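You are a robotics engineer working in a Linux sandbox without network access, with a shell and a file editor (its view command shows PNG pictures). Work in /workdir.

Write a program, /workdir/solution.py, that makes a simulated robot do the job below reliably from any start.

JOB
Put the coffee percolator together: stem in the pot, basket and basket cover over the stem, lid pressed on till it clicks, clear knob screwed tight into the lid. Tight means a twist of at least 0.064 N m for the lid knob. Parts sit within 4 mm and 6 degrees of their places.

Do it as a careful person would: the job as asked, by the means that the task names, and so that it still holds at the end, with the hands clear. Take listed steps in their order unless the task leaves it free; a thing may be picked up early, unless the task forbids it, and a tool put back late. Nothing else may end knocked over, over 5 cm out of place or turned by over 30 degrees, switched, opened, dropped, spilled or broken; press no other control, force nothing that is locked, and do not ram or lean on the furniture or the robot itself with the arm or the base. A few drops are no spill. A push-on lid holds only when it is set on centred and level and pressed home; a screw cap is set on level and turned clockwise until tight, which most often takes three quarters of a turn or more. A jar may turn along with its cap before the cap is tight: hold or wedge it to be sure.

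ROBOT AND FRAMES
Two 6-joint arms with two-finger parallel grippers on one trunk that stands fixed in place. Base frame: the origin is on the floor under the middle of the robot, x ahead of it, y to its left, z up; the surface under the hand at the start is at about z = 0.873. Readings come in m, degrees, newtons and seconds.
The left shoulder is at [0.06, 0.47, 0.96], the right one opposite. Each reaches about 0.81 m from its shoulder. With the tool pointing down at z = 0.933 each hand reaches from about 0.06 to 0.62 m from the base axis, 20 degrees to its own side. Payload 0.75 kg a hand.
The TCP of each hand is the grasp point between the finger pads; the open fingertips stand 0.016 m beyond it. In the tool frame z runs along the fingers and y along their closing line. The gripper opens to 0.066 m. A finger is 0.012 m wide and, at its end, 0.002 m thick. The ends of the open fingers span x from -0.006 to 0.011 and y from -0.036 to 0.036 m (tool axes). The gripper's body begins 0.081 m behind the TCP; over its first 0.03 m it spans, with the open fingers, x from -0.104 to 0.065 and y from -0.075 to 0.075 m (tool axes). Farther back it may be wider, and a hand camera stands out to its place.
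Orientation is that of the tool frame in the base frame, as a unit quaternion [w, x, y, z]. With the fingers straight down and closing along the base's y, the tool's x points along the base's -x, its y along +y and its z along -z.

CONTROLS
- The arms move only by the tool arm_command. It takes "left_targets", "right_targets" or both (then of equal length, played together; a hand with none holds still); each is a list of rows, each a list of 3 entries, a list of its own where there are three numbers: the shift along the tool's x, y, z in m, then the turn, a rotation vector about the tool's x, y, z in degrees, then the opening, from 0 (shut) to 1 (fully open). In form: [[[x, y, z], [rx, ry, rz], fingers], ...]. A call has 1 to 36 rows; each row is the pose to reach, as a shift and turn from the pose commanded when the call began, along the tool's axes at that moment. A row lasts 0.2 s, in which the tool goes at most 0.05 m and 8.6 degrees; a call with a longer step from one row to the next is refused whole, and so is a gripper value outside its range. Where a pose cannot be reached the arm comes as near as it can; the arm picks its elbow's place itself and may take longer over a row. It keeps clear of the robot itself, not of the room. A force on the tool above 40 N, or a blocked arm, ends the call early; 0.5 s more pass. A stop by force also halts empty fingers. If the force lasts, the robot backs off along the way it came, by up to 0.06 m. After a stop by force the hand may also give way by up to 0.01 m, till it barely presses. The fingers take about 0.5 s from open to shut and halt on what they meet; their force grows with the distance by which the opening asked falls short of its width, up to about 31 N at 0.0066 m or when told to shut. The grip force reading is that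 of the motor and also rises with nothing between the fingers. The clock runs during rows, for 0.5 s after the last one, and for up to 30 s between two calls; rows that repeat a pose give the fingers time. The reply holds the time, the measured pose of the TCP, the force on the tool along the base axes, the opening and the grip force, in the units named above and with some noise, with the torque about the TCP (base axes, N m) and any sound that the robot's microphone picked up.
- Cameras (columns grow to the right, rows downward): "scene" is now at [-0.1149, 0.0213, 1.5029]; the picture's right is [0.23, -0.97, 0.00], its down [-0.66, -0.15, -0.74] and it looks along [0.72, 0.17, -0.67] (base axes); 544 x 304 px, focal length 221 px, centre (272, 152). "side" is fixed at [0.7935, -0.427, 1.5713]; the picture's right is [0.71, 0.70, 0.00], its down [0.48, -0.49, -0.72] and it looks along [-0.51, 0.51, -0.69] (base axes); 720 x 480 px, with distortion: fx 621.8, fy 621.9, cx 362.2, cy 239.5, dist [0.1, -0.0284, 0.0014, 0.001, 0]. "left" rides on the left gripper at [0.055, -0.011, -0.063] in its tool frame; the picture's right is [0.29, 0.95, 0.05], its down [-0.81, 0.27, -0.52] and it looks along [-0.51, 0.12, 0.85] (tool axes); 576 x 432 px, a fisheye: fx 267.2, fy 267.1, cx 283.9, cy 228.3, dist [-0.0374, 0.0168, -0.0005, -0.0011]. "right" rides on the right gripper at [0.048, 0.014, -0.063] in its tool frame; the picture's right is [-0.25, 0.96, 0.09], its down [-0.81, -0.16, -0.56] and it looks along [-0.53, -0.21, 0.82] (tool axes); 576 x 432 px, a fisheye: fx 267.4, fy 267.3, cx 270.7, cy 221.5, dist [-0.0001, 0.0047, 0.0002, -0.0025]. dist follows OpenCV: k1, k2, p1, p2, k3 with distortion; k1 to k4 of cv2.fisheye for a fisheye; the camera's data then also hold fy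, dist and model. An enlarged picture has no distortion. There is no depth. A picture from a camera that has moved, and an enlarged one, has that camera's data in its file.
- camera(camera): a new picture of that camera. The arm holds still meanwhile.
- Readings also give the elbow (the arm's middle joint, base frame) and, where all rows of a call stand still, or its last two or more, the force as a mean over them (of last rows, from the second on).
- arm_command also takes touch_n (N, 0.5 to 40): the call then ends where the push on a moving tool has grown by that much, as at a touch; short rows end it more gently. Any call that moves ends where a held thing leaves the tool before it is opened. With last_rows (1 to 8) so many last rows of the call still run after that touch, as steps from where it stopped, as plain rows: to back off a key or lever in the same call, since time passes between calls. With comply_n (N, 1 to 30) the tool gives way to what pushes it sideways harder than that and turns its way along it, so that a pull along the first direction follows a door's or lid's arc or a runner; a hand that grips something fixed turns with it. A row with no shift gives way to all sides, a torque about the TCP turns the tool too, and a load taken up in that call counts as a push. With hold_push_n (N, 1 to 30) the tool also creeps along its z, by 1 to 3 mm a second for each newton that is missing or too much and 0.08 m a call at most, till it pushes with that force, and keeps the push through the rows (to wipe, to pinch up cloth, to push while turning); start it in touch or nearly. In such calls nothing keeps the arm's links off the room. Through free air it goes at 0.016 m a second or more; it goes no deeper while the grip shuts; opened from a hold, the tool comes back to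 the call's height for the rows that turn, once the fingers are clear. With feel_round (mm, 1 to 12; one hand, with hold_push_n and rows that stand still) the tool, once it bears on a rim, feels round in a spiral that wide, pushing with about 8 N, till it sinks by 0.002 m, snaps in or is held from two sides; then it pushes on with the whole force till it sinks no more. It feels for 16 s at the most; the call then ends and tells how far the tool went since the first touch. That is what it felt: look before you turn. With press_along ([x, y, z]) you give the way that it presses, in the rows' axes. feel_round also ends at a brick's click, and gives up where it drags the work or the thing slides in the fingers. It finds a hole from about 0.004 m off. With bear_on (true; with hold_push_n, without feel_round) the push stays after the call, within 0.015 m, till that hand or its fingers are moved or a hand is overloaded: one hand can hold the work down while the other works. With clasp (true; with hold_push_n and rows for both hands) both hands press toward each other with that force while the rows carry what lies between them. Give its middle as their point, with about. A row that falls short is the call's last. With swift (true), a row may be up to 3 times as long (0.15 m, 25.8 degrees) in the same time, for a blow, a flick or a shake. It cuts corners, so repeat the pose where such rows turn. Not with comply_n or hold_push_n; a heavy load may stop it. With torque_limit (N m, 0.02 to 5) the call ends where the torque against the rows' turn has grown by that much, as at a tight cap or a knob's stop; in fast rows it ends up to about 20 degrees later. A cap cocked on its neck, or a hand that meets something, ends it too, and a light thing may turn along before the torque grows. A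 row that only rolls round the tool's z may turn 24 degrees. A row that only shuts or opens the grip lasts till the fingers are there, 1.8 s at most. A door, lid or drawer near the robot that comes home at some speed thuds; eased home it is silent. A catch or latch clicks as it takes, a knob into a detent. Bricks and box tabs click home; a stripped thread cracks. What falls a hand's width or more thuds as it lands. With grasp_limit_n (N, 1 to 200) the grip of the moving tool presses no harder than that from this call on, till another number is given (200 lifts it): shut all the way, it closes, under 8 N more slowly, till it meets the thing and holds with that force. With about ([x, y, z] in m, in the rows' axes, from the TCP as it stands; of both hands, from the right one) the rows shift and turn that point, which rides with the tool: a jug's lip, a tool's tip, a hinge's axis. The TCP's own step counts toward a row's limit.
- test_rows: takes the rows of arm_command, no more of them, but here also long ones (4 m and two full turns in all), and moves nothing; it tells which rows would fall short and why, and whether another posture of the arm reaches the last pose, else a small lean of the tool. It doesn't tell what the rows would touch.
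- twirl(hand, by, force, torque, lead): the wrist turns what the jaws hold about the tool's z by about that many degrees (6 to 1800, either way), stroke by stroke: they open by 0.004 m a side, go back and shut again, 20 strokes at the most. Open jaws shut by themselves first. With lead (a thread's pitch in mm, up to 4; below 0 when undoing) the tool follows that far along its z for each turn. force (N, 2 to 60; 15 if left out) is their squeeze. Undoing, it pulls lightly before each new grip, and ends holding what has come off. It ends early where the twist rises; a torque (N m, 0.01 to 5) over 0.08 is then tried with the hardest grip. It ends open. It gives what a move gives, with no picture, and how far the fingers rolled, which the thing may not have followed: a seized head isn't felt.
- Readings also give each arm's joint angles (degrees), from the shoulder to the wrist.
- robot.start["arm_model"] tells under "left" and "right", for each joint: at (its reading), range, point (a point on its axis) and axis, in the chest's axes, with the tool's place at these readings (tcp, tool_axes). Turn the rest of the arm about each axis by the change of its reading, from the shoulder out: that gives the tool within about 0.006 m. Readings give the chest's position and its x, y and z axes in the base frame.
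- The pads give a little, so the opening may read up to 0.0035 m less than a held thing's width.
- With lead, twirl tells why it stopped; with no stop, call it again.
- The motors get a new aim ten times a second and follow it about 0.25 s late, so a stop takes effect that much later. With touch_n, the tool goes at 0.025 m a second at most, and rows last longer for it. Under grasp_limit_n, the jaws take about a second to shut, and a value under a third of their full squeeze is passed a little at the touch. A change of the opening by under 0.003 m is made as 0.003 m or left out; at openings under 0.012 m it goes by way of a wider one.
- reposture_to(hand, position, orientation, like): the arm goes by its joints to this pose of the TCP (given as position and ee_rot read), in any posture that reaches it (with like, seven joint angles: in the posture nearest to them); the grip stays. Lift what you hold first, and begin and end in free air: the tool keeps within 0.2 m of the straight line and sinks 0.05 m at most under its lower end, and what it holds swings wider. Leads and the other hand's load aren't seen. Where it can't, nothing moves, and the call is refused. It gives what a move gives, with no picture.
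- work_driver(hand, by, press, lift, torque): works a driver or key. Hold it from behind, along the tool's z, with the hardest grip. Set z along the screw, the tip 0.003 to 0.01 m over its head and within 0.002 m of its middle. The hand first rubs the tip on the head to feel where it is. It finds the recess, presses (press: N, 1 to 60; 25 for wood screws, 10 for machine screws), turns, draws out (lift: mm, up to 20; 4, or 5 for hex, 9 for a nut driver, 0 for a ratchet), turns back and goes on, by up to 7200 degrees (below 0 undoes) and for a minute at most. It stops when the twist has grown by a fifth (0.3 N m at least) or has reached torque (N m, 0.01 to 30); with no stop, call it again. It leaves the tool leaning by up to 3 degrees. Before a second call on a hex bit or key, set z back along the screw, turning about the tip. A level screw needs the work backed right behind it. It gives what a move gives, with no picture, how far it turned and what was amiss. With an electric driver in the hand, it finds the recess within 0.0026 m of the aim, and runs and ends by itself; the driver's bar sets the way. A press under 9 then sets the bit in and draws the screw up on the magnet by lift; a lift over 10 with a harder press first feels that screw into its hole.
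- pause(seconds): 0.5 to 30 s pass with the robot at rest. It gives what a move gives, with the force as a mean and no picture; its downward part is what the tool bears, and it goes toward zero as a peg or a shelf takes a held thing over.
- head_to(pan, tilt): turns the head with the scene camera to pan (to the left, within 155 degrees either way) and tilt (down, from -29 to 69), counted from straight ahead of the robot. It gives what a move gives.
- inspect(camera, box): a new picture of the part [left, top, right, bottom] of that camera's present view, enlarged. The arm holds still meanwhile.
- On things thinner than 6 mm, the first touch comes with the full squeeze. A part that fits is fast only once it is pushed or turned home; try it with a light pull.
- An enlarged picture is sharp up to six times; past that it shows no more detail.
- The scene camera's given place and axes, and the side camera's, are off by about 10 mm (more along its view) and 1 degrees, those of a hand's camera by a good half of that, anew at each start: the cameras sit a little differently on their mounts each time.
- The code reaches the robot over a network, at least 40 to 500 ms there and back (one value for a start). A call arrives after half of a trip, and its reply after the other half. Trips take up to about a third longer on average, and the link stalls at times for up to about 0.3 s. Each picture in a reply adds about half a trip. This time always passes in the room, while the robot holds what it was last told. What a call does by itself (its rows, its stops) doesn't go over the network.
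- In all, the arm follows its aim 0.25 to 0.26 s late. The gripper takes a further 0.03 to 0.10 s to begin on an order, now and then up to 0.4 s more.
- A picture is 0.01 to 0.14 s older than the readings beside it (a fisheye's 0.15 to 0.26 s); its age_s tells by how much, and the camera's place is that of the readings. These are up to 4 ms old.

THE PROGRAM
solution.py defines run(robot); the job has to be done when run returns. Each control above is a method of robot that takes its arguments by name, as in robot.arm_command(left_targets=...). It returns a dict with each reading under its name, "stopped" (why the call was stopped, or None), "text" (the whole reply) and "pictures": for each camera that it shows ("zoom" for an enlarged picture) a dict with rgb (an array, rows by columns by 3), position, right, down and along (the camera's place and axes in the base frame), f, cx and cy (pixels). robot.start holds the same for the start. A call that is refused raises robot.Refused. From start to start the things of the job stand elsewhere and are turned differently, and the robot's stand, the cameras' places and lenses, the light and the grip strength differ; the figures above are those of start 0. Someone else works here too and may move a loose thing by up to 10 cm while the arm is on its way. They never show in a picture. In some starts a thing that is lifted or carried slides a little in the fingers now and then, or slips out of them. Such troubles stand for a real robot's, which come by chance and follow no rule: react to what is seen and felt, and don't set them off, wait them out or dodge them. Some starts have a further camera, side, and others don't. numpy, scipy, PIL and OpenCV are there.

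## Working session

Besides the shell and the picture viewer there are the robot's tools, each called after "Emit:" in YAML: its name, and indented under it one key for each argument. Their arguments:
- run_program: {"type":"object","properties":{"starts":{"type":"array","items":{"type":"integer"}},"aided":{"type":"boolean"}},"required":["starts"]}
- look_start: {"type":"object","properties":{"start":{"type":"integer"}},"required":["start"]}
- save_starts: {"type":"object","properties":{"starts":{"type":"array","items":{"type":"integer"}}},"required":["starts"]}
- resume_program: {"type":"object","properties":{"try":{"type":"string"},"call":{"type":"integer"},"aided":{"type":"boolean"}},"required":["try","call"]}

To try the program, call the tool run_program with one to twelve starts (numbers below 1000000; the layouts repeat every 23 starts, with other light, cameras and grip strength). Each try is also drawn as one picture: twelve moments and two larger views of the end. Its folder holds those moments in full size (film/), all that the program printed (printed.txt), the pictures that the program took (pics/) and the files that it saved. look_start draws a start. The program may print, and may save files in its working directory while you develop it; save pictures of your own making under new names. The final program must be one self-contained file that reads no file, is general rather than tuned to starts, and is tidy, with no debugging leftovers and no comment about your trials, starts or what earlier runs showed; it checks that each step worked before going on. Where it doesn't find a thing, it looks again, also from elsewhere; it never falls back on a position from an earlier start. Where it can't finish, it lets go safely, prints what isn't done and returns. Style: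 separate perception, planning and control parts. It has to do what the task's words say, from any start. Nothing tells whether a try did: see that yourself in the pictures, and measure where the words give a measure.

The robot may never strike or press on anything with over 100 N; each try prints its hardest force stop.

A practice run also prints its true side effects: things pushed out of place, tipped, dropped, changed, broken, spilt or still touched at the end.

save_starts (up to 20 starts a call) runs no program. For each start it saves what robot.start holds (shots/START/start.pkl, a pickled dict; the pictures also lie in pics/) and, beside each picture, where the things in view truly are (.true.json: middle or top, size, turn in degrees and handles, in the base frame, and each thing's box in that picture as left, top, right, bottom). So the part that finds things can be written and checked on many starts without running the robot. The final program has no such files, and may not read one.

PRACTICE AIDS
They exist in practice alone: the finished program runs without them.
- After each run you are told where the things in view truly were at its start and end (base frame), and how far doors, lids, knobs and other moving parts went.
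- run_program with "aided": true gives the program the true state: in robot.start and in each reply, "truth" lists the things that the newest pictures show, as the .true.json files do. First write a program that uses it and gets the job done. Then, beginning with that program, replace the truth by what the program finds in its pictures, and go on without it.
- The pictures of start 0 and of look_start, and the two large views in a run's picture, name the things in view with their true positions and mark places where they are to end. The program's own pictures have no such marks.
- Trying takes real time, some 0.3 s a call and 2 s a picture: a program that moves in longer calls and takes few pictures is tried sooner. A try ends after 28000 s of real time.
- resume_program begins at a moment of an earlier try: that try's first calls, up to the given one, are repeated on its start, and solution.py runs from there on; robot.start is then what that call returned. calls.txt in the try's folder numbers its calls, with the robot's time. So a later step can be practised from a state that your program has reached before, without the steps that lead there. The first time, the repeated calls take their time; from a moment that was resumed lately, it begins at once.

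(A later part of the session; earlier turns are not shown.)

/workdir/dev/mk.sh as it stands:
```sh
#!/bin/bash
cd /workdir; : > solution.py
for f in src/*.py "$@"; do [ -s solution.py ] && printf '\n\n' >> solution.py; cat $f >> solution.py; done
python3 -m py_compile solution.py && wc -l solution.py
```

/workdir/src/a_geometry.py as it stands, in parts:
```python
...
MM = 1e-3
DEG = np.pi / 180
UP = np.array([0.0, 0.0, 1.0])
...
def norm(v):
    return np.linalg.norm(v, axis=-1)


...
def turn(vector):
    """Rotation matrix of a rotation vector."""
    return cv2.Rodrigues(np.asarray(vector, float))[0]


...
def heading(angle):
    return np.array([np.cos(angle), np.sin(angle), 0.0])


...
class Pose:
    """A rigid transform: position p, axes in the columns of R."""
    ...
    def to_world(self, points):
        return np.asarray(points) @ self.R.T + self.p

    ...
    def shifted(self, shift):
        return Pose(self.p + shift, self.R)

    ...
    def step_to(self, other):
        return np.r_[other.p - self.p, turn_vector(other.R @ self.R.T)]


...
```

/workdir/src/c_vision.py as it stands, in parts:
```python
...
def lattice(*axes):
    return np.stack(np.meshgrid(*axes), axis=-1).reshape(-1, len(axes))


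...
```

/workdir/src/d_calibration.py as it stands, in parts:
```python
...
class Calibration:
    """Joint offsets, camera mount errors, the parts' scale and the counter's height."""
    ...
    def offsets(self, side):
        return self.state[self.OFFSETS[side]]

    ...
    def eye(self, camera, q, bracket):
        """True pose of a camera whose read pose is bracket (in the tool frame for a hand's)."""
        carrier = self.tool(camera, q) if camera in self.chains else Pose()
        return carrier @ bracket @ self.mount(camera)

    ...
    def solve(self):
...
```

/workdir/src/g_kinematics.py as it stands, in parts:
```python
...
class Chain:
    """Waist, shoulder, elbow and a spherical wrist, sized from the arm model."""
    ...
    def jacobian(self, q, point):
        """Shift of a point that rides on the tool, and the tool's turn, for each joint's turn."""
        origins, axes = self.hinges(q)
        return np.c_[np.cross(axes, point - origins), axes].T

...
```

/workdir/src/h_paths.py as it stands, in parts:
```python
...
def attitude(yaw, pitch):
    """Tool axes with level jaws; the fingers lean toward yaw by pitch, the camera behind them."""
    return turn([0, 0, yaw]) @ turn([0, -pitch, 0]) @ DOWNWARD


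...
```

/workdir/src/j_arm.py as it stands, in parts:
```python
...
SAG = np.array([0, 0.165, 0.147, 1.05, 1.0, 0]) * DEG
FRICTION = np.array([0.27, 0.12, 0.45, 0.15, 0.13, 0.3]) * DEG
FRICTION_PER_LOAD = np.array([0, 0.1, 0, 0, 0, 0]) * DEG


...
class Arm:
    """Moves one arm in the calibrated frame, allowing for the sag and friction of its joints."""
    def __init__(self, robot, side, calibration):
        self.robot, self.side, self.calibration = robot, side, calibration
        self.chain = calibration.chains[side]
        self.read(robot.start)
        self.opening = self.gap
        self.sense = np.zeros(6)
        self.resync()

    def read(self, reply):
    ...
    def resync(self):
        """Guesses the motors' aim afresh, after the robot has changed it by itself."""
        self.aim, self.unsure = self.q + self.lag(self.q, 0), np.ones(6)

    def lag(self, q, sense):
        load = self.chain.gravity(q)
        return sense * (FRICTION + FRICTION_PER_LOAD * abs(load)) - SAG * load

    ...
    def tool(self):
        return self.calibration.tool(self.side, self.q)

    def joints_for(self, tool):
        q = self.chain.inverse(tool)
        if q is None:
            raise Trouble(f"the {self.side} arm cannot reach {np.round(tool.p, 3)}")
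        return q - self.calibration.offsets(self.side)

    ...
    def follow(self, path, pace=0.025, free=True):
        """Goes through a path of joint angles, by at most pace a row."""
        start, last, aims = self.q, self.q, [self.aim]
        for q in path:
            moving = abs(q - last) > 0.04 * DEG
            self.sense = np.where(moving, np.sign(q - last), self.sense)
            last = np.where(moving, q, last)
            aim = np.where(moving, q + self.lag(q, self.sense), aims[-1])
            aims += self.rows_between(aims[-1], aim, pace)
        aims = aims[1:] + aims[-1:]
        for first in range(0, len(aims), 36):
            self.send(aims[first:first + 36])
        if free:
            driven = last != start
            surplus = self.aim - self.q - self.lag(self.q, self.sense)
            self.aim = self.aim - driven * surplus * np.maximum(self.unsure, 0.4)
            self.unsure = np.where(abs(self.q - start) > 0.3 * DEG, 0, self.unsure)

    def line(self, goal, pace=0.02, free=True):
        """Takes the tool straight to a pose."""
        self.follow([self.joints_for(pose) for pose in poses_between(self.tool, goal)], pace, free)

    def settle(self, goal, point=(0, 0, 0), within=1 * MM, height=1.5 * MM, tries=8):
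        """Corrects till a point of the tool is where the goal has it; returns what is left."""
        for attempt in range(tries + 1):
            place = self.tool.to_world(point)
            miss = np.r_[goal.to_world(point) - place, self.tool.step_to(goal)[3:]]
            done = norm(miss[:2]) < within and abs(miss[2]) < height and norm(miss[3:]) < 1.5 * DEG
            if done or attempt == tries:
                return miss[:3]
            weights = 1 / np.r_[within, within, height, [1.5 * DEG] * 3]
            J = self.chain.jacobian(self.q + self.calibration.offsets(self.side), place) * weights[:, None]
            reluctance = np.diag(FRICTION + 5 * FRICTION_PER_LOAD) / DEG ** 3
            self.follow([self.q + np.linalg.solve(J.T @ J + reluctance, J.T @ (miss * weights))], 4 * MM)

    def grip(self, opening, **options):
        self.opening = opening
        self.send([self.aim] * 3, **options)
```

```bash
cd /workdir && python3 - <<'E'
s=open('src/j_arm.py').read()
s=s.replace('''FRICTION_PER_LOAD = np.array([0, 0.1, 0, 0, 0, 0]) * DEG
''','''FRICTION_PER_LOAD = np.array([0, 0.07, 0, 0, 0, 0]) * DEG
SCATTER_ONWARD = np.array([0.08, 0.10, 0.13, 0.15, 0.15, 0.15]) * DEG
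SCATTER_BACK = np.array([0.12, 0.22, 0.33, 0.17, 0.17, 0.17]) * DEG
''').replace("FRICTION = np.array([0.27, 0.12, 0.45, 0.15, 0.13, 0.3])","FRICTION = np.array([0.27, 0.22, 0.35, 0.17, 0.13, 0.3])")
s=s.replace('''        self.sense = np.zeros(6)
''','''        self.sense, self.friction = np.zeros(6), FRICTION.copy()
''').replace("sense * (FRICTION + FRICTION_PER_LOAD","sense * (self.friction + FRICTION_PER_LOAD")
a=s.index("        if free:"); b=s.index("    def line(")
s=s[:a]+'''        if free:
            self.learn_lag(last != start, abs(self.q - start) > 0.3 * DEG)

    def learn_lag(self, driven, moved):
        """Takes in how far the driven joints came to rest behind their aim."""
        surplus = driven * (self.aim - self.q - self.lag(self.q, self.sense))
        lesson = 0.25 * surplus * ~self.unsure
        self.aim = self.aim - np.where(self.unsure, surplus, lesson)
        self.friction = np.clip(self.friction + self.sense * lesson, FRICTION - 0.25 * DEG,
                                FRICTION + 0.25 * DEG)
        self.unsure &= ~moved

'''+s[b:]
s=s.replace("np.ones(6)\n","np.ones(6, bool)\n")
a=s.index("    def settle("); b=s.index("    def grip(")
s=s[:a]+'''    def miss(self, goal, point):
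        """Shift of a point of the tool, and turn, that are left to the goal."""
        return np.r_[goal.to_world(point) - self.tool.to_world(point), self.tool.step_to(goal)[3:]]

    def nudge(self, goal, point, across, height, free=True):
        """One small move toward the goal, by those joints that promise the least error."""
        weights = 1 / np.r_[across, across, height, [1.2 * DEG] * 3]
        miss = self.miss(goal, point) * weights
        J = self.chain.jacobian(self.q + self.calibration.offsets(self.side), self.tool.to_world(point))
        J *= weights[:, None]
        options = []
        for used in lattice(*[[0, 1]] * 6)[1:]:
            A = J * used
            step = np.linalg.solve(A.T @ A + np.eye(6) / (3 * DEG) ** 2, A.T @ miss)
            scatter = np.where(step * self.sense > 0, SCATTER_ONWARD, SCATTER_BACK)
            left = norm(miss - A @ step)
            options.append((left > 0.75 * norm(miss), left ** 2 + ((A * scatter) ** 2).sum(), step))
        self.follow([self.q + min(options, key=lambda option: option[:2])[2]], 3 * MM, free)

    def settle(self, goal, point, across, height, tries=8):
        """Corrects till a point of the tool is where the goal has it; returns what is left."""
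        for _ in range(tries):
            miss = self.miss(goal, point)
            if norm(miss[:2]) < across and abs(miss[2]) < height and norm(miss[3:]) < 2 * DEG:
                break
            self.nudge(goal, point, across, height)
        return self.miss(goal, point)[:3]

'''+s[b:]
open('src/j_arm.py','w').write(s)
E
cat > dev/t_fine.py <<'E'
np.set_printoptions(precision=1,suppress=True,linewidth=200)
def run(robot):
    chains={h:Chain(robot.start,h) for h in('left','right')}; cal=Calibration(chains,0.872); arm=Arm(robot,'left',cal); rng=np.random.default_rng(0); r=Arm(robot,'right',cal); r.follow([r.joints_for(Pose([0.28,-0.45,1.15],attitude(0,0)))])
    M=turn([0,0,45*DEG]); out=[]
    for name,d,R in (('vert',0.46,attitude(-45*DEG,0)),('tilt',0.57,attitude(120*DEG,-30*DEG))):
        P=chains['left'].shoulder+d*heading(-45*DEG); P[2]=1.085; pt=R.T@(-UP*0.04); G=lambda z:Pose(P+UP*z*MM,R); E=[]
        for i in range(12):
            arm.follow([arm.joints_for(G(14).shifted(heading(rng.uniform(45,225)*DEG)*0.03))]); arm.line(G(14)); arm.line(G(7),0.004); o=f'{name} {M@arm.miss(G(7),pt)[:3]/MM} |'
            for k in range(8):
                arm.nudge(G(3),pt,0.5*MM,1.5*MM); m=arm.miss(G(3),pt); o+=f' {M@m[:3]/MM}'
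                if norm(m[:2])<0.55*MM and abs(m[2])<1.5*MM: break
            arm.nudge(G(-3),pt,0.5*MM,1.5*MM); m2=arm.miss(G(-3),pt); print(o,'=>',M@m2[:3]/MM,m2[3:]/DEG); E.append([k+1,*(M@m2[:3]/MM)])
        out.append((name,np.mean(E,0),np.std(E,0),np.abs(E).max(0)))
    print(*out,sep='\n')
E
dev/mk.sh dev/t_fine.py
```

```text
1008 solution.py
```

Emit:
run_program:
  starts: [4,0]
  aided: true

```text
start 4: the program ran to its end; ended at 280 s after 216 calls; force stops 0; side effects: none; picture: runs/013_start4/film.png
truly, at the start (base frame, m): percolator pot middle [0.513, 0.063, 0.941], turned -94.0 degrees; percolator stem middle [0.324, 0.269, 0.945], turned 164.0 degrees; percolator basket middle [0.456, 0.29, 0.896], turned -93.0 degrees; basket cover middle [0.37, 0.173, 0.884], turned -68.0 degrees; percolator lid middle [0.382, -0.037, 0.89], turned 97.0 degrees; lid knob middle [0.307, 0.115, 0.888], turned -174.0 degrees; dial middle [0.609, 0.268, 0.922], turned to 0.0 degrees (shut 0.0, open 355.0); tea bag middle [0.582, -0.113, 0.877]; kitchen timer middle [0.609, 0.268, 0.891], turned -82.0 degrees; tea bag middle [0.582, -0.178, 0.877]; utensil drawer middle [0.434, 0.053, 0.744], slid to 0.0 (shut 0.0, open 0.36); enamel mug middle [0.571, -0.268, 0.912], turned 158.0 degrees
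truly, at the end (base frame, m): percolator pot middle [0.513, 0.063, 0.941], turned -94.0 degrees; percolator stem middle [0.324, 0.269, 0.945], turned 164.0 degrees; percolator basket middle [0.456, 0.29, 0.896], turned -93.0 degrees; basket cover middle [0.37, 0.173, 0.884], turned -68.0 degrees; percolator lid middle [0.382, -0.037, 0.89], turned 97.0 degrees; lid knob middle [0.307, 0.115, 0.888], turned -174.0 degrees; dial middle [0.609, 0.268, 0.922], turned to 0.0 degrees (shut 0.0, open 355.0); tea bag middle [0.582, -0.113, 0.877]; kitchen timer middle [0.609, 0.268, 0.891], turned -82.0 degrees; salt shaker middle [0.694, 0.234, 0.915], turned -35.0 degrees; cereal bowl middle [0.743, 0.123, 0.91], turned -119.0 degrees; utensil drawer middle [0.434, 0.053, 0.744], slid to 0.0 (shut 0.0, open 0.36); tea bag middle [0.582, -0.178, 0.877]; pepper shaker middle [0.684, 0.318, 0.915], turned -87.0 degrees; side plate middle [0.765, -0.102, 0.884], turned -140.0 degrees; enamel mug middle [0.571, -0.268, 0.912], turned 158.0 degrees
truly, parts that move: dial turns from 0 (shut) to 355 (open) degrees: 0 at the start, 0 to 0 on the way, 0 at the end; utensil drawer slides from 0 (shut) to 360 (open) mm: 0 at the start, 0 to 0 on the way, 0 at the end
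6 -0.7 -0.2]
vert [ 0.9  0.2 -0.9] | [-0.3 -0.1  4.6] [0.8 0.1 1.5] [-0.8  0.1 -2.3] [ 0.4  0.1 -2.4] [ 0.  -0.3  6. ] [-1.4  0.2 -1.7] [ 1.9  0.  -0.7] [ 1.9  0.  -0.7] => [ 0.  -0.1 -1.2] [ 0.1 -0.  -0.1]
vert [ 0.3  0.4 -0.8] | [-0.3 -0.6 -1.6] [ 0.  -0.4 -0.4] => [-0.4 -0.4 -0.3] [-0.2 -0.3  0. ]
vert [-1.  -0.5 -1.2] | [ 0.5 -0.4 -1.8] [-0.  -0.3  3.1] [ 0.8  0.1 -0.1] [-0.5  0.1 -1.1] => [-0.2 -0.   0.7] [ 0.1 -0.2 -0.2]
vert [ 0.9 -0.2 -0.4] | [-0.4 -0.1  1.4] => [1.4 0.1 1.2] [-1.4 -1.1  0.3]
vert [-0.2  0.8  0.6] | [-0.5 -0.8 -2.4] [-0.5 -0.8 -2.4] [-0.3 -0.9 -1.7] [0.6 0.7 0.1] [0.7 0.6 0.2] [0.5 0.4 0.3] [-0.   0.3  0.2] => [-0.5  0.3  0.5] [-0.4 -0.4 -0.3]
tilt [-1.   0.6  0.1] | [ 0.2  0.1 -2.2] [-0.1 -0.  -1.7] [-0.1 -0.  -1.7] [0.5 0.1 0.6] => [0.8 0.4 1.5] [-0.4 -0.6 -0.1]
tilt [1.1 1.4 0.2] | [-0.3 -2.2 -0.4] [-0.1 -0.8  0.5] [0.9 0.8 0.6] [ 0.8  0.6 -0.7] [ 0.8  0.6 -0.7] [-1.6  0.8 -1.8] [ 0.7  0.8 -0.6] [0.7 0.3 0.4] => [ 0.  -0.  -3.3] [ 0.  -0.   0.3]
tilt [-1.7 -0.9  2.2] | [-0.7  0.6  0.7] [1.6 1.8 2.3] [-0.8 -0.4  0.1] [ 0.2 -0.3  1.3] => [ 0.1 -0.4 -0.7] [-0.1 -0.1 -0.6]
tilt [-0.9  0.6  2.4] | [-0.7  0.   3.6] [ 1.1  0.2 -2.7] [-0.8  0.1  0.2] [ 0.2  0.1 -0.5] => [ 0.1  0.2 -0. ] [ 0.3  0.1 -0.1]
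tilt [-1.6 -1.2 -6. ] | [ 0.5  0.2 -0.8] => [-0.2 -0.6  1.5] [-0.4 -0.4  0. ]
tilt [ 0.1  1.2 -1. ] | [-0.5 -0.2 -0.8] => [-0.2 -0.3 -1.2] [-0.3 -0.5 -0.3]
tilt [-0.4 -0.9  0.9] | [-0.1 -0.7 -2.2] [ 0.  -0.7 -2.1] [ 0.6  0.3 -2. ] [-0.9  1.2  1.6] [-0.2  0.7  0.2] [-0.2 -0.   0.3] => [ 0.2  0.  -0.8] [-0.  -0.2 -0.3]
tilt [-0.8  0.4  0.4] | [-0.8 -0.7 -2.7] [ 0.7  0.2 -2.2] [ 0.6  0.4 -2. ] [ 0.1  0.1 -1.1] => [-0.1  0.1  0.2] [-0.2 -0.4  0.2]
tilt [ 0.   1.6 -0. ] | [-0.1 -0.6 -1.3] [ 1.4 -0.6 -0.5] [ 0.8  0.1 -0.6] [-0.2  0.2 -1.3] => [-1.2  0.1 -0.6] [-0.2  0.2  0.1]
tilt [-0.8  0.7  0. ] | [-0.4  1.4 -4.3] [-0.3  0.6 -0.6] [-0.3  0.6 -0.6] [-0.1 -1.3  0.4] [-0.1 -1.1  1. ] [ 1.8  0.8 -0.4] [ 0.8  0.4 -2.8] [-2.1  0.1 -2.3] => [-0.9  0.4  2.8] [-0.1  0.   0.3]
tilt [2.2 1.4 0.1] | [ 0.6 -0.1 -2.6] [ 0.3 -0.3  1.2] => [ 0.4 -0.4  3.6] [-0.2 -0.3 -0.6]
tilt [ 0.8 -0.2 -0.1] | [ 2.  -0.8 -1.8] [-0.  -0.7  0.8] [-0.2 -0.7  0.8] [0.7 1.  1. ] [0.6 0.4 1. ] [ 0.1 -0.5  2.4] [ 1.6 -0.2 -3.7] [ 1.1 -0.5 -0.1] => [ 0.5 -0.3  2.5] [ 0.3 -0.5 -0.5]
('vert', array([ 5.4,  0.1, -0. , -0.5]), array([3. , 0.8, 0.3, 1.3]), array([8. , 1.6, 0.8, 2.5]))
('tilt', array([ 4.5, -0. , -0.1,  0.4]), array([2.4, 0.5, 0.3, 1.9]), array([8. , 1.2, 0.6, 3.6]))

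start 0: the program ran to its end; ended at 331 s after 224 calls; force stops 0; side effects: none; picture: runs/013_start0/film.png
truly, at the start (base frame, m): percolator pot middle [0.541, 0.065, 0.941], turned -45.0 degrees; percolator stem middle [0.358, 0.275, 0.945], turned -163.0 degrees; percolator basket middle [0.449, -0.141, 0.896], turned 26.0 degrees; basket cover middle [0.395, 0.148, 0.883], turned -98.0 degrees; percolator lid middle [0.489, 0.288, 0.89], turned -48.0 degrees; lid knob middle [0.339, 0.007, 0.888], turned 55.0 degrees; tea bag middle [0.582, -0.167, 0.877]; tea strainer middle [0.342, -0.152, 0.735], turned -86.0 degrees; tea bag middle [0.572, -0.231, 0.877]; wooden spoon middle [0.343, 0.15, 0.72], turned -94.0 degrees; dial middle [0.667, 0.213, 0.921], turned to 0.0 degrees (shut 0.0, open 355.0); utensil drawer middle [0.419, 0.024, 0.744], slid to 0.0425 (shut 0.0, open 0.36); kitchen timer middle [0.667, 0.213, 0.891], turned -82.0 degrees
truly, at the end (base frame, m): percolator pot middle [0.588, 0.037, 0.941], turned -44.0 degrees; percolator stem middle [0.358, 0.275, 0.945], turned -163.0 degrees; percolator basket middle [0.449, -0.141, 0.896], turned 26.0 degrees; basket cover middle [0.395, 0.148, 0.883], turned -98.0 degrees; percolator lid middle [0.489, 0.288, 0.89], turned -48.0 degrees; lid knob middle [0.339, 0.007, 0.888], turned 55.0 degrees; dial middle [0.667, 0.213, 0.921], turned to 0.0 degrees (shut 0.0, open 355.0); kitchen timer middle [0.667, 0.213, 0.891], turned -82.0 degrees; salt shaker middle [0.729, 0.152, 0.917], turned -93.0 degrees; tea bag middle [0.582, -0.167, 0.877]; cereal bowl middle [0.749, 0.018, 0.909], turned -66.0 degrees; utensil drawer middle [0.419, 0.024, 0.744], slid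 to 0.0425 (shut 0.0, open 0.36); pepper shaker middle [0.747, 0.244, 0.917], turned -96.0 degrees; enamel mug middle [0.551, -0.372, 0.912], turned 152.0 degrees; tea bag middle [0.572, -0.231, 0.877]; wooden spoon middle [0.343, 0.15, 0.72], turned -94.0 degrees
truly, parts that move: dial turns from 0 (shut) to 355 (open) degrees: 0 at the start, 0 to 0 on the way, 0 at the end; utensil drawer slides from 0 (shut) to 360 (open) mm: 42.5 at the start, 42.5 to 42.5 on the way, 42.5 at the end
 -0.1] [ 0.5  0.5 -0.3] [ 0.5  0.5 -0.3] => [0.4 0.6 0.3] [-0.1 -0.4  0.1]
vert [-0.3 -1.  -1.3] | [ 0.6  0.2 -3.9] [-0.1  0.6  3.3] [ 2.7  0.1 -0.6] [-1.7  0.4 -2.6] [2.4 0.2 4.4] [ 0.9 -0.  -1.1] [ 0.9 -0.  -1.1] [-1.9  0.1 -2.4] => [ 2.8 -0.4  4.6] [-0.  -0.4  0.2]
vert [ 0.   0.7 -1.3] | [ 0.2 -0.4 -2.4] [ 1.  -1.3  0. ] [0.4 0.3 3.8] [-0.3  0.3  0.7] => [-0.3  0.6 -2.6] [ 0.2 -0.6  0.1]
vert [-1.  -1.2 -1.3] | [ 0.1 -1.  -3. ] [ 0.6 -0.9  1.1] [ 1.6 -0.2  0.7] [-0.9  0.6 -2.8] [ 0.7  0.4 -1.9] [0.5 0.7 3. ] [ 1.8 -0.5 -0.5] [ 0.8 -0.4 -0.9] => [ 1.1 -0.5 -1.6] [0.1 0.8 0.3]
vert [ 0.   0.4 -0.6] | [ 0.   1.4 -2.6] [ 0.3  0.2 -1.8] [-0.4  0.5  2.5] [1.3 0.5 0. ] [-0.1  0.2 -0.7] => [ 2.   0.2 -0.6] [-0.3  0.1 -0.2]
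tilt [-0.9 -0.2  1. ] | [-0.3  0.2 -2.1] [ 0.8 -0.1 -0. ] [-0.6  0.6 -0.4] [0.3 0.7 1.2] [0.3 1.  1.1] [0.4 1.2 1.1] [-1.1 -0.8  1.1] [ 0.8 -0.4 -0.1] => [-0.6 -0.8 -3.5] [ 0.  -0.1 -1.2]
tilt [-2.   0.4  1.3] | [-0.1 -0.6 -1.2] [ 0.6  1.  -1.1] [ 0.8  0.5 -1. ] [-0.1  0.3 -0.3] => [-0.5  0.5  0.8] [-0.3  0.3  0.8]
tilt [-0.9  0.8 -0.9] | [ 0.2  0.4 -0.2] => [0.2 0.  0.2] [-0.1  0.2  0.1]
tilt [-0.3 -1.2 -1.6] | [0.7 0.4 0.2] [0.5 0.3 0.9] => [-1.3  0.4 -4.1] [-0.1 -0.2  0.5]
tilt [-1.1 -1.5 -1.1] | [-0.4  0.8 -0.2] [-0.1  0.8 -0.1] [0.  0.9 0. ] [0.  0.9 0. ] [ 1.4 -0.5  1. ] [ 1.6  1.6 -0.6] [ 0.7  0.5 -2.2] [-1.1 -0.9 -2.7] => [-1.  -1.4 -1.6] [-0.5  0.3 -0.2]
tilt [-0.4 -0.7  0.8] | [-0.7 -0.7 -2.4] [ 3.1 -0.9 -0.9] [-1.3  0.1 -1.6] [-0.2 -1.1 -2.2] [ 0.3 -1.1 -0.8] [ 0.2 -0.3 -0.6] => [-0.8  0.8 -2. ] [ 0.8  0.1 -0.3]
tilt [ 0.  -0.5 -1.2] | [ 0.2  0.5 -1.4] => [-0.6 -0.5 -1.2] [ 0.  -0.1 -0. ]
tilt [-0.3  0.4 -0. ] | [-0.7  0.9 -2.1] [ 0.4 -0.4 -1.6] [ 0.5 -0.2 -0.8] => [ 1.4 -0.3  0.1] [-0.2 -0.4 -0.9]
tilt [ 0.7  0.3 -2.4] | [0.  0.8 0.7] [-0.1  0.7 -0.2] [ 1.   0.7 -1.8] [0.7 0.4 0.9] [0.7 0.4 0.9] [0.7 0.4 0.9] [0.9 0.4 0.6] [-2.  -0.2 -0.7] => [ 1.   1.1 -0. ] [0.1 0.3 0.4]
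tilt [-1.  -0.8  1.2] | [ 0.9 -0.4  0.8] [ 0.9 -0.4  0.8] [ 0.9 -0.4  0.8] [ 1.2 -0.1  3.2] [-1.5 -0.1 -1.1] [-0.1  0.6 -1.5] [ 1.   0.6 -0.1] [-1.7  0.5 -1.4] => [-0.9  0.6 -7. ] [0.2 0.4 0.1]
tilt [-1.8  0.7  0.5] | [-0.9 -0.  -2.9] [ 0.  -0.2 -0.2] => [ 0.6 -0.8 -2. ] [-0.4 -0.2  0.1]
tilt [-0.2  0.3 -0.2] | [-0.4  0.1 -0.4] => [-0.2 -0.  -2.8] [-0.1 -0.   0.2]
('vert', array([ 6.2,  0.6,  0.2, -0.9]), array([1.8, 1.2, 0.6, 1.8]), array([8. , 2.8, 1.4, 4.6]))
('tilt', array([ 4.3, -0.2, -0. , -1.9]), array([2.9, 0.8, 0.7, 2.1]), array([8. , 1.4, 1.4, 7. ]))
```

```bash
cd /workdir && ls -la . src dev runs && wc -l src/*.py dev/*.py && cat src/a_geometry.py src/b_shapes.py
```

```text
.:
total 88
drwxr-xr-x 10 agent agent  4096 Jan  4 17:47 .
drwxr-xr-x 22 root  root   4096 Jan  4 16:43 ..
drwxr-xr-x  2 agent agent  4096 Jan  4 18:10 __pycache__
drwxr-xr-x  2 agent agent  4096 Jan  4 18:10 dev
drwxr-xr-x  2 agent agent  4096 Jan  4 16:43 pics
drwxr-xr-x 20 agent agent  4096 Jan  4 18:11 runs
drwxr-xr-x 30 agent agent  4096 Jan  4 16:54 shots
-rw-r--r--  1 agent agent 46268 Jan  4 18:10 solution.py
drwxr-xr-x  2 agent agent  4096 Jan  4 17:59 src
drwxr-xr-x  3 agent agent  4096 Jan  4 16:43 start0
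drwxr-xr-x  2 agent agent  4096 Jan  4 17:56 view

dev:
total 132
drwxr-xr-x  2 agent agent 4096 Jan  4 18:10 .
drwxr-xr-x 10 agent agent 4096 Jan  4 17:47 ..
-rw-r--r--  1 agent agent 6093 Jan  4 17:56 bundle.py
-rw-r--r--  1 agent agent 1112 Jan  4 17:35 cal1.py
-rw-r--r--  1 agent agent 2840 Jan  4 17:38 cal2.py
-rw-r--r--  1 agent agent  931 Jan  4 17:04 common.py
-rw-r--r--  1 agent agent 5136 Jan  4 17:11 core0.py
-rw-r--r--  1 agent agent 2960 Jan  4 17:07 explib.py
-rw-r--r--  1 agent agent 4007 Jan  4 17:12 fing0.py
-rw-r--r--  1 agent agent  879 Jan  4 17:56 handle.py
-rw-r--r--  1 agent agent  378 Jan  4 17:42 hys1.py
-rw-r--r--  1 agent agent  558 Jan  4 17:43 hys2.py
-rw-r--r--  1 agent agent 1157 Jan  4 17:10 kin0.py
-rw-r--r--  1 agent agent  731 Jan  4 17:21 lay.py
-rw-r--r--  1 agent agent 1327 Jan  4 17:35 lib.py
-rwxr-xr-x  1 agent agent  203 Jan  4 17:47 mk.sh
-rw-r--r--  1 agent agent  939 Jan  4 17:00 mont.py
-rw-r--r--  1 agent agent  904 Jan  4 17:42 plot.py
-rw-r--r--  1 agent agent 2278 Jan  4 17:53 rz.py
-rw-r--r--  1 agent agent 2182 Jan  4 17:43 sag1.py
-rw-r--r--  1 agent agent 3960 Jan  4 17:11 shapes0.py
-rw-r--r--  1 agent agent  581 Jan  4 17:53 surv.py
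-rw-r--r--  1 agent agent 3474 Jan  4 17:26 t_cal.py
-rw-r--r--  1 agent agent 1506 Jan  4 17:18 t_ctrl.py
-rw-r--r--  1 agent agent 1195 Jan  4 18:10 t_fine.py
-rw-r--r--  1 agent agent 1299 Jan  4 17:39 t_hys.py
-rw-r--r--  1 agent agent  256 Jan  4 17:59 t_p1.py
-rw-r--r--  1 agent agent 8703 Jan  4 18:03 t_phys.py
-rw-r--r--  1 agent agent 3049 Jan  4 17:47 t_survey.py

runs:
total 80
drwxr-xr-x 20 agent agent 4096 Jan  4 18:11 .
drwxr-xr-x 10 agent agent 4096 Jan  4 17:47 ..
drwxr-xr-x  4 agent agent 4096 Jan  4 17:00 003_start0
drwxr-xr-x  4 agent agent 4096 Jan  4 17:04 004_start0
drwxr-xr-x  4 agent agent 4096 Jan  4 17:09 005_start0
drwxr-xr-x  4 agent agent 4096 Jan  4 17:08 005_start15
drwxr-xr-x  4 agent agent 4096 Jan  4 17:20 006_start0
drwxr-xr-x  4 agent agent 4096 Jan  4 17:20 006_start1
drwxr-xr-x  4 agent agent 4096 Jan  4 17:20 006_start4
drwxr-xr-x  4 agent agent 4096 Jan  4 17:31 008_start0
drwxr-xr-x  4 agent agent 4096 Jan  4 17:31 008_start5
drwxr-xr-x  4 agent agent 4096 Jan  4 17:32 008_start8
drwxr-xr-x  4 agent agent 4096 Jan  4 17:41 009_start0
drwxr-xr-x  4 agent agent 4096 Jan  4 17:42 009_start8
drwxr-xr-x  4 agent agent 4096 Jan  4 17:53 010_start14
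drwxr-xr-x  4 agent agent 4096 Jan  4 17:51 010_start4
drwxr-xr-x  4 agent agent 4096 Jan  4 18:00 011_start4
drwxr-xr-x  4 agent agent 4096 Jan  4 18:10 012_start4
drwxr-xr-x  4 agent agent 4096 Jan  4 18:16 013_start0
drwxr-xr-x  4 agent agent 4096 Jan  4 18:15 013_start4

src:
total 64
drwxr-xr-x  2 agent agent 4096 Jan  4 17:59 .
drwxr-xr-x 10 agent agent 4096 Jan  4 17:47 ..
-rw-r--r--  1 agent agent 2507 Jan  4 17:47 a_geometry.py
-rw-r--r--  1 agent agent 7357 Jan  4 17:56 b_shapes.py
-rw-r--r--  1 agent agent 9921 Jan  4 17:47 c_vision.py
-rw-r--r--  1 agent agent 5139 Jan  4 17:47 d_calibration.py
-rw-r--r--  1 agent agent 3418 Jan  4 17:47 f_eyes.py
-rw-r--r--  1 agent agent 3850 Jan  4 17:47 g_kinematics.py
-rw-r--r--  1 agent agent 6642 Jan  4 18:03 h_paths.py
-rw-r--r--  1 agent agent 6223 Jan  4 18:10 j_arm.py
    93 src/a_geometry.py
   150 src/b_shapes.py
   197 src/c_vision.py
   106 src/d_calibration.py
    78 src/f_eyes.py
    76 src/g_kinematics.py
   145 src/h_paths.py
   133 src/j_arm.py
    64 dev/bundle.py
    15 dev/cal1.py
    35 dev/cal2.py
    18 dev/common.py
    79 dev/core0.py
    46 dev/explib.py
    58 dev/fing0.py
    12 dev/handle.py
     6 dev/hys1.py
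     8 dev/hys2.py
    21 dev/kin0.py
    15 dev/lay.py
    17 dev/lib.py
    14 dev/mont.py
    12 dev/plot.py
    30 dev/rz.py
    29 dev/sag1.py
    53 dev/shapes0.py
    10 dev/surv.py
    50 dev/t_cal.py
    24 dev/t_ctrl.py
    14 dev/t_fine.py
    22 dev/t_hys.py
     5 dev/t_p1.py
    96 dev/t_phys.py
    36 dev/t_survey.py
  1767 total
"""Puts the coffee percolator together: stem, basket, basket cover, lid and knob."""
import cv2
import numpy as np
from scipy.spatial import ConvexHull
from scipy.spatial.transform import Rotation

MM = 1e-3
DEG = np.pi / 180
UP = np.array([0.0, 0.0, 1.0])


# ---------------------------------------------------------------------------
# Geometry
# ---------------------------------------------------------------------------

def norm(v):
    return np.linalg.norm(v, axis=-1)


def unit(v):
    v = np.asarray(v, float)
    return v / np.maximum(norm(v), 1e-12)[..., None]


def turn(vector):
    """Rotation matrix of a rotation vector."""
    return cv2.Rodrigues(np.asarray(vector, float))[0]


def turn_vector(matrix):
    return Rotation.from_matrix(matrix).as_rotvec()


def angle_between(a, b):
    return np.arctan2(norm(np.cross(a, b)), np.dot(a, b))


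def swing(a, b):
    """The least rotation that takes direction a to direction b."""
    return turn(unit(np.cross(a, b)) * angle_between(a, b))


def heading(angle):
    return np.array([np.cos(angle), np.sin(angle), 0.0])


def bearing(v):
    return np.arctan2(v[1], v[0])


def wrap(angle):
    return (angle + np.pi) % (2 * np.pi) - np.pi


class Pose:
    """A rigid transform: position p, axes in the columns of R."""

    def __init__(self, p=(0, 0, 0), R=None):
        self.p = np.array(p, float)
        self.R = np.eye(3) if R is None else np.array(R, float)

    def __matmul__(self, other):
        return Pose(self.p + self.R @ other.p, self.R @ other.R)

    @property
    def axis(self):
        return self.R[:, 2]

    def inverse(self):
        return Pose(-self.R.T @ self.p, self.R.T)

    def to_world(self, points):
        return np.asarray(points) @ self.R.T + self.p

    def to_local(self, points):
        return (np.asarray(points) - self.p) @ self.R

    def shifted(self, shift):
        return Pose(self.p + shift, self.R)

    def nudged(self, step):
        """Shifted by step[:3] and turned about its own origin by step[3:6]."""
        return Pose(self.p + step[:3], turn(step[3:6]) @ self.R)

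    def step_to(self, other):
        return np.r_[other.p - self.p, turn_vector(other.R @ self.R.T)]


def poses_between(start, goal, spacing=0.01):
    """Poses along the straight way to the goal, the goal included."""
    step = start.step_to(goal)
    count = int(np.ceil(max(norm(step[:3]) / spacing, norm(step[3:]) / (6 * DEG), 1)))
    return [start.nudged(step * k / count) for k in range(1, count + 1)]
# ---------------------------------------------------------------------------
# Perception: the shapes of the parts and of the fingers
# ---------------------------------------------------------------------------

class Shape:
    """A solid of revolution about z, its foot at z = 0.

    profile: corners (radius, height) in mm; rings: the corners that show as circles;
    sides: the corners that begin a face with a visible limb; pivot: height of its plainest ring.
    """

    def __init__(self, profile, rings, sides, pivot, clear=False, scale=1.0):
        self.drawing = (profile, rings, sides, pivot, clear)
        self.profile = np.array(profile, float) * MM * scale
        self.rings, self.sides, self.clear, self.scale = rings, sides, clear, scale
        self.pivot = pivot * MM * scale
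        self.radius, self.height = self.profile.max(axis=0)

    def scaled(self, scale):
        return Shape(*self.drawing, scale)

    def outline(self, eye):
        """Points and tangents of the edges that show from the eye (all in the shape's frame)."""
        points, tangents = [], []
        for r, z in self.profile[self.rings]:
            a = np.linspace(0, 2 * np.pi, int(np.clip(3 * r / MM, 30, 120)), endpoint=False)
            points.append(np.c_[r * np.cos(a), r * np.sin(a), z + 0 * a])
            tangents.append(np.c_[-np.sin(a), np.cos(a), 0 * a])
        for i in self.sides:
            (r0, z0), (r1, z1) = self.profile[i:i + 2]
            cosine = (r0 + (r1 - r0) / (z1 - z0) * (eye[2] - z0)) / max(norm(eye[:2]), 1e-9)
            if abs(cosine) < 0.95:
                count = int(np.clip(np.hypot(z1 - z0, r1 - r0) / (1.5 * MM), 3, 50))
                for a in bearing(eye) + np.array([-1, 1]) * np.arccos(cosine):
                    foot, span = heading(a) * r0 + UP * z0, heading(a) * (r1 - r0) + UP * (z1 - z0)
                    points.append(foot + np.outer((np.arange(count) + 0.5) / count, span))
                    tangents.append(np.tile(unit(span), (count, 1)))
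        points, tangents = np.vstack(points), np.vstack(tangents)
        shown = ~self.hides(points, eye)
        return points[shown], tangents[shown]

    def hides(self, points, eye):
        """Which of the points this solid hides from the eye."""
        hidden = np.zeros(len(points), bool)
        if self.clear:
            return hidden
        length, ray = norm(eye - points), unit(eye - points)
        rr = (ray[:, :2] ** 2).sum(1)
        rp = (ray[:, :2] * points[:, :2]).sum(1)
        pp = (points[:, :2] ** 2).sum(1)
        with np.errstate(all="ignore"):
            for (r0, z0), (r1, z1) in zip(self.profile[:-1], self.profile[1:]):
                if z0 == z1:
                    t = (z0 - points[:, 2]) / ray[:, 2]
                    hits = [(t, (np.sqrt(rr * t * t + 2 * rp * t + pp) - r0) / (r1 - r0))]
                else:
                    slope = (r1 - r0) / (z1 - z0)
                    m, n = r0 + slope * (points[:, 2] - z0), slope * ray[:, 2]
                    a, b, c = rr - n * n, rp - m * n, pp - m * m
                    roots = [(sign * np.sqrt(b * b - a * c) - b) / a for sign in (-1, 1)]
                    hits = [(t, (points[:, 2] + t * ray[:, 2] - z0) / (z1 - z0)) for t in roots]
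                for t, share in hits:
                    hidden |= (t > 0.35 * MM) & (t < length) & (share >= 0) & (share <= 1)
        return hidden


SHAPES = {
    "pot": Shape([(0, 0), (51.1, 0), (52.1, 1.45), (49.2, 132.75), (49.86, 132.75), (49.86, 134.95),
                  (47.16, 134.95), (47.16, 132.75), (48, 132.75), (50, 13.1), (40.9, 6.55), (40.9, 3),
                  (0, 3)], rings=[2, 4, 5, 6, 7, 9, 10], sides=[2], pivot=134),
    "stem": Shape([(0, 0), (38.5, 0), (39.44, 3.2), (28.53, 9), (3.83, 20), (3.83, 59), (8.69, 63.65),
                   (3.83, 63.65), (3.83, 141.35), (2.71, 142.85), (0, 142.85)],
                  rings=[2, 3, 6, 8, 9], sides=[4, 7], pivot=3),
    "basket": Shape([(4.33, 0), (37.5, 0), (38.52, 1.95), (38.52, 44.33), (37.33, 44.33), (37.36, 2.7),
                     (6.75, 2.7), (6.75, 43.8), (6.25, 44.3), (4.33, 44.3), (4.33, 0)],
                    rings=[2, 3, 4, 5, 8, 9], sides=[2, 6], pivot=44),
    "cover": Shape([(4.3, 4), (41.67, 0), (40.86, 6.15), (7.71, 7.75), (7.71, 19), (7.22, 19.5),
                    (4.3, 19.5), (4.3, 4)], rings=[1, 2, 3, 5, 6], sides=[1, 3], pivot=6),
    "lid": Shape([(11.3, 15), (44.6, 0), (46, 7.6), (50, 7.6), (50.15, 9.7), (32.2, 17.3),
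                  (18.14, 20.25), (18.14, 32.6), (17.7, 33.1), (12.37, 33.1), (11.3, 31.65), (11.3, 15)],
                 rings=[3, 4, 6, 7, 9, 10], sides=[6], pivot=10),
    "knob": Shape([(0, 0), (9.68, 0), (10.58, 1.2), (10.58, 6.6), (15.07, 6.6), (15.07, 20), (11.4, 25.8),
                   (5.8, 28.4), (0, 28.4)], rings=[1, 3, 4, 5], sides=[2, 4, 5], pivot=12, clear=True),
}


class Body:
    """A shape at a pose."""

    def __init__(self, shape, pose):
        self.shape, self.pose = shape, pose

    def at(self, height):
        return self.pose.p + self.pose.axis * height

    def extent(self):
        """Some points that span the body."""
        round_about = np.array([heading(a) for a in np.arange(12) * np.pi / 6])
        return self.pose.to_world(np.vstack([round_about * r + UP * z for r, z in self.shape.profile]))

    def outline(self, eye):
        points, tangents = self.shape.outline(self.pose.to_local(eye))
        return self.pose.to_world(points), tangents @ self.pose.R.T

    def hides(self, points, eye):
        return self.shape.hides(self.pose.to_local(points), self.pose.to_local(eye))


class Block:
    """The convex hull of some corners, grown by a margin."""

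    def __init__(self, corners, margin=0.0):
        self.planes = ConvexHull(corners).equations - [0, 0, 0, margin]

    def hides(self, points, eye):
        height = points @ self.planes[:, :3].T + self.planes[:, 3]
        rise = (eye - points) @ self.planes[:, :3].T + 1e-12
        enter = np.where(rise < 0, -height / rise, 0).max(axis=1).clip(0, None)
        leave = np.where(rise > 0, -height / rise, 1).min(axis=1).clip(None, 1)
        return enter < leave


# One finger in the tool frame; y counts outward from its gripping face.
FINGER_CORNERS = MM * np.array([
    (7.34, 0.36, 18.09), (7.01, 2.22, 18.51), (-2.54, 0.19, 17.77), (0.94, 2.21, 0.14),
    (-18.54, 7.55, -54.89), (9.46, 6.55, -42.77), (17.89, 6.43, -37.32), (-27.74, 7.18, -52.33),
    (17.71, 25.05, -34.03), (-2.54, 2.2, 17.77), (-27.74, 28, -52.33)])
FINGER_EDGES = [(1, 8), (0, 2), (2, 7), (3, 4), (3, 5), (0, 6)]


def finger_corners(gap):
    return [(FINGER_CORNERS + [0, gap / 2, 0]) * [1, side, 1] for side in (-1, 1)]


class Fingers:
    """The edges of both fingers that their own camera sees, in the tool frame."""

    pivot, radius, height = 0.0, 0.05, 0.0

    def __init__(self, gap):
        self.gap = gap

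    def outline(self, eye):
        points, tangents = [], []
        for corners in finger_corners(self.gap):
            for a, b in corners[np.array(FINGER_EDGES)]:
                shares = np.linspace(0.06, 0.85, 24) if norm(b - a) > 0.02 else np.linspace(0.2, 0.8, 10)
                points.append(a + np.outer(shares, b - a))
                tangents.append(np.tile(unit(b - a), (len(shares), 1)))
        return np.vstack(points), np.vstack(tangents)
```

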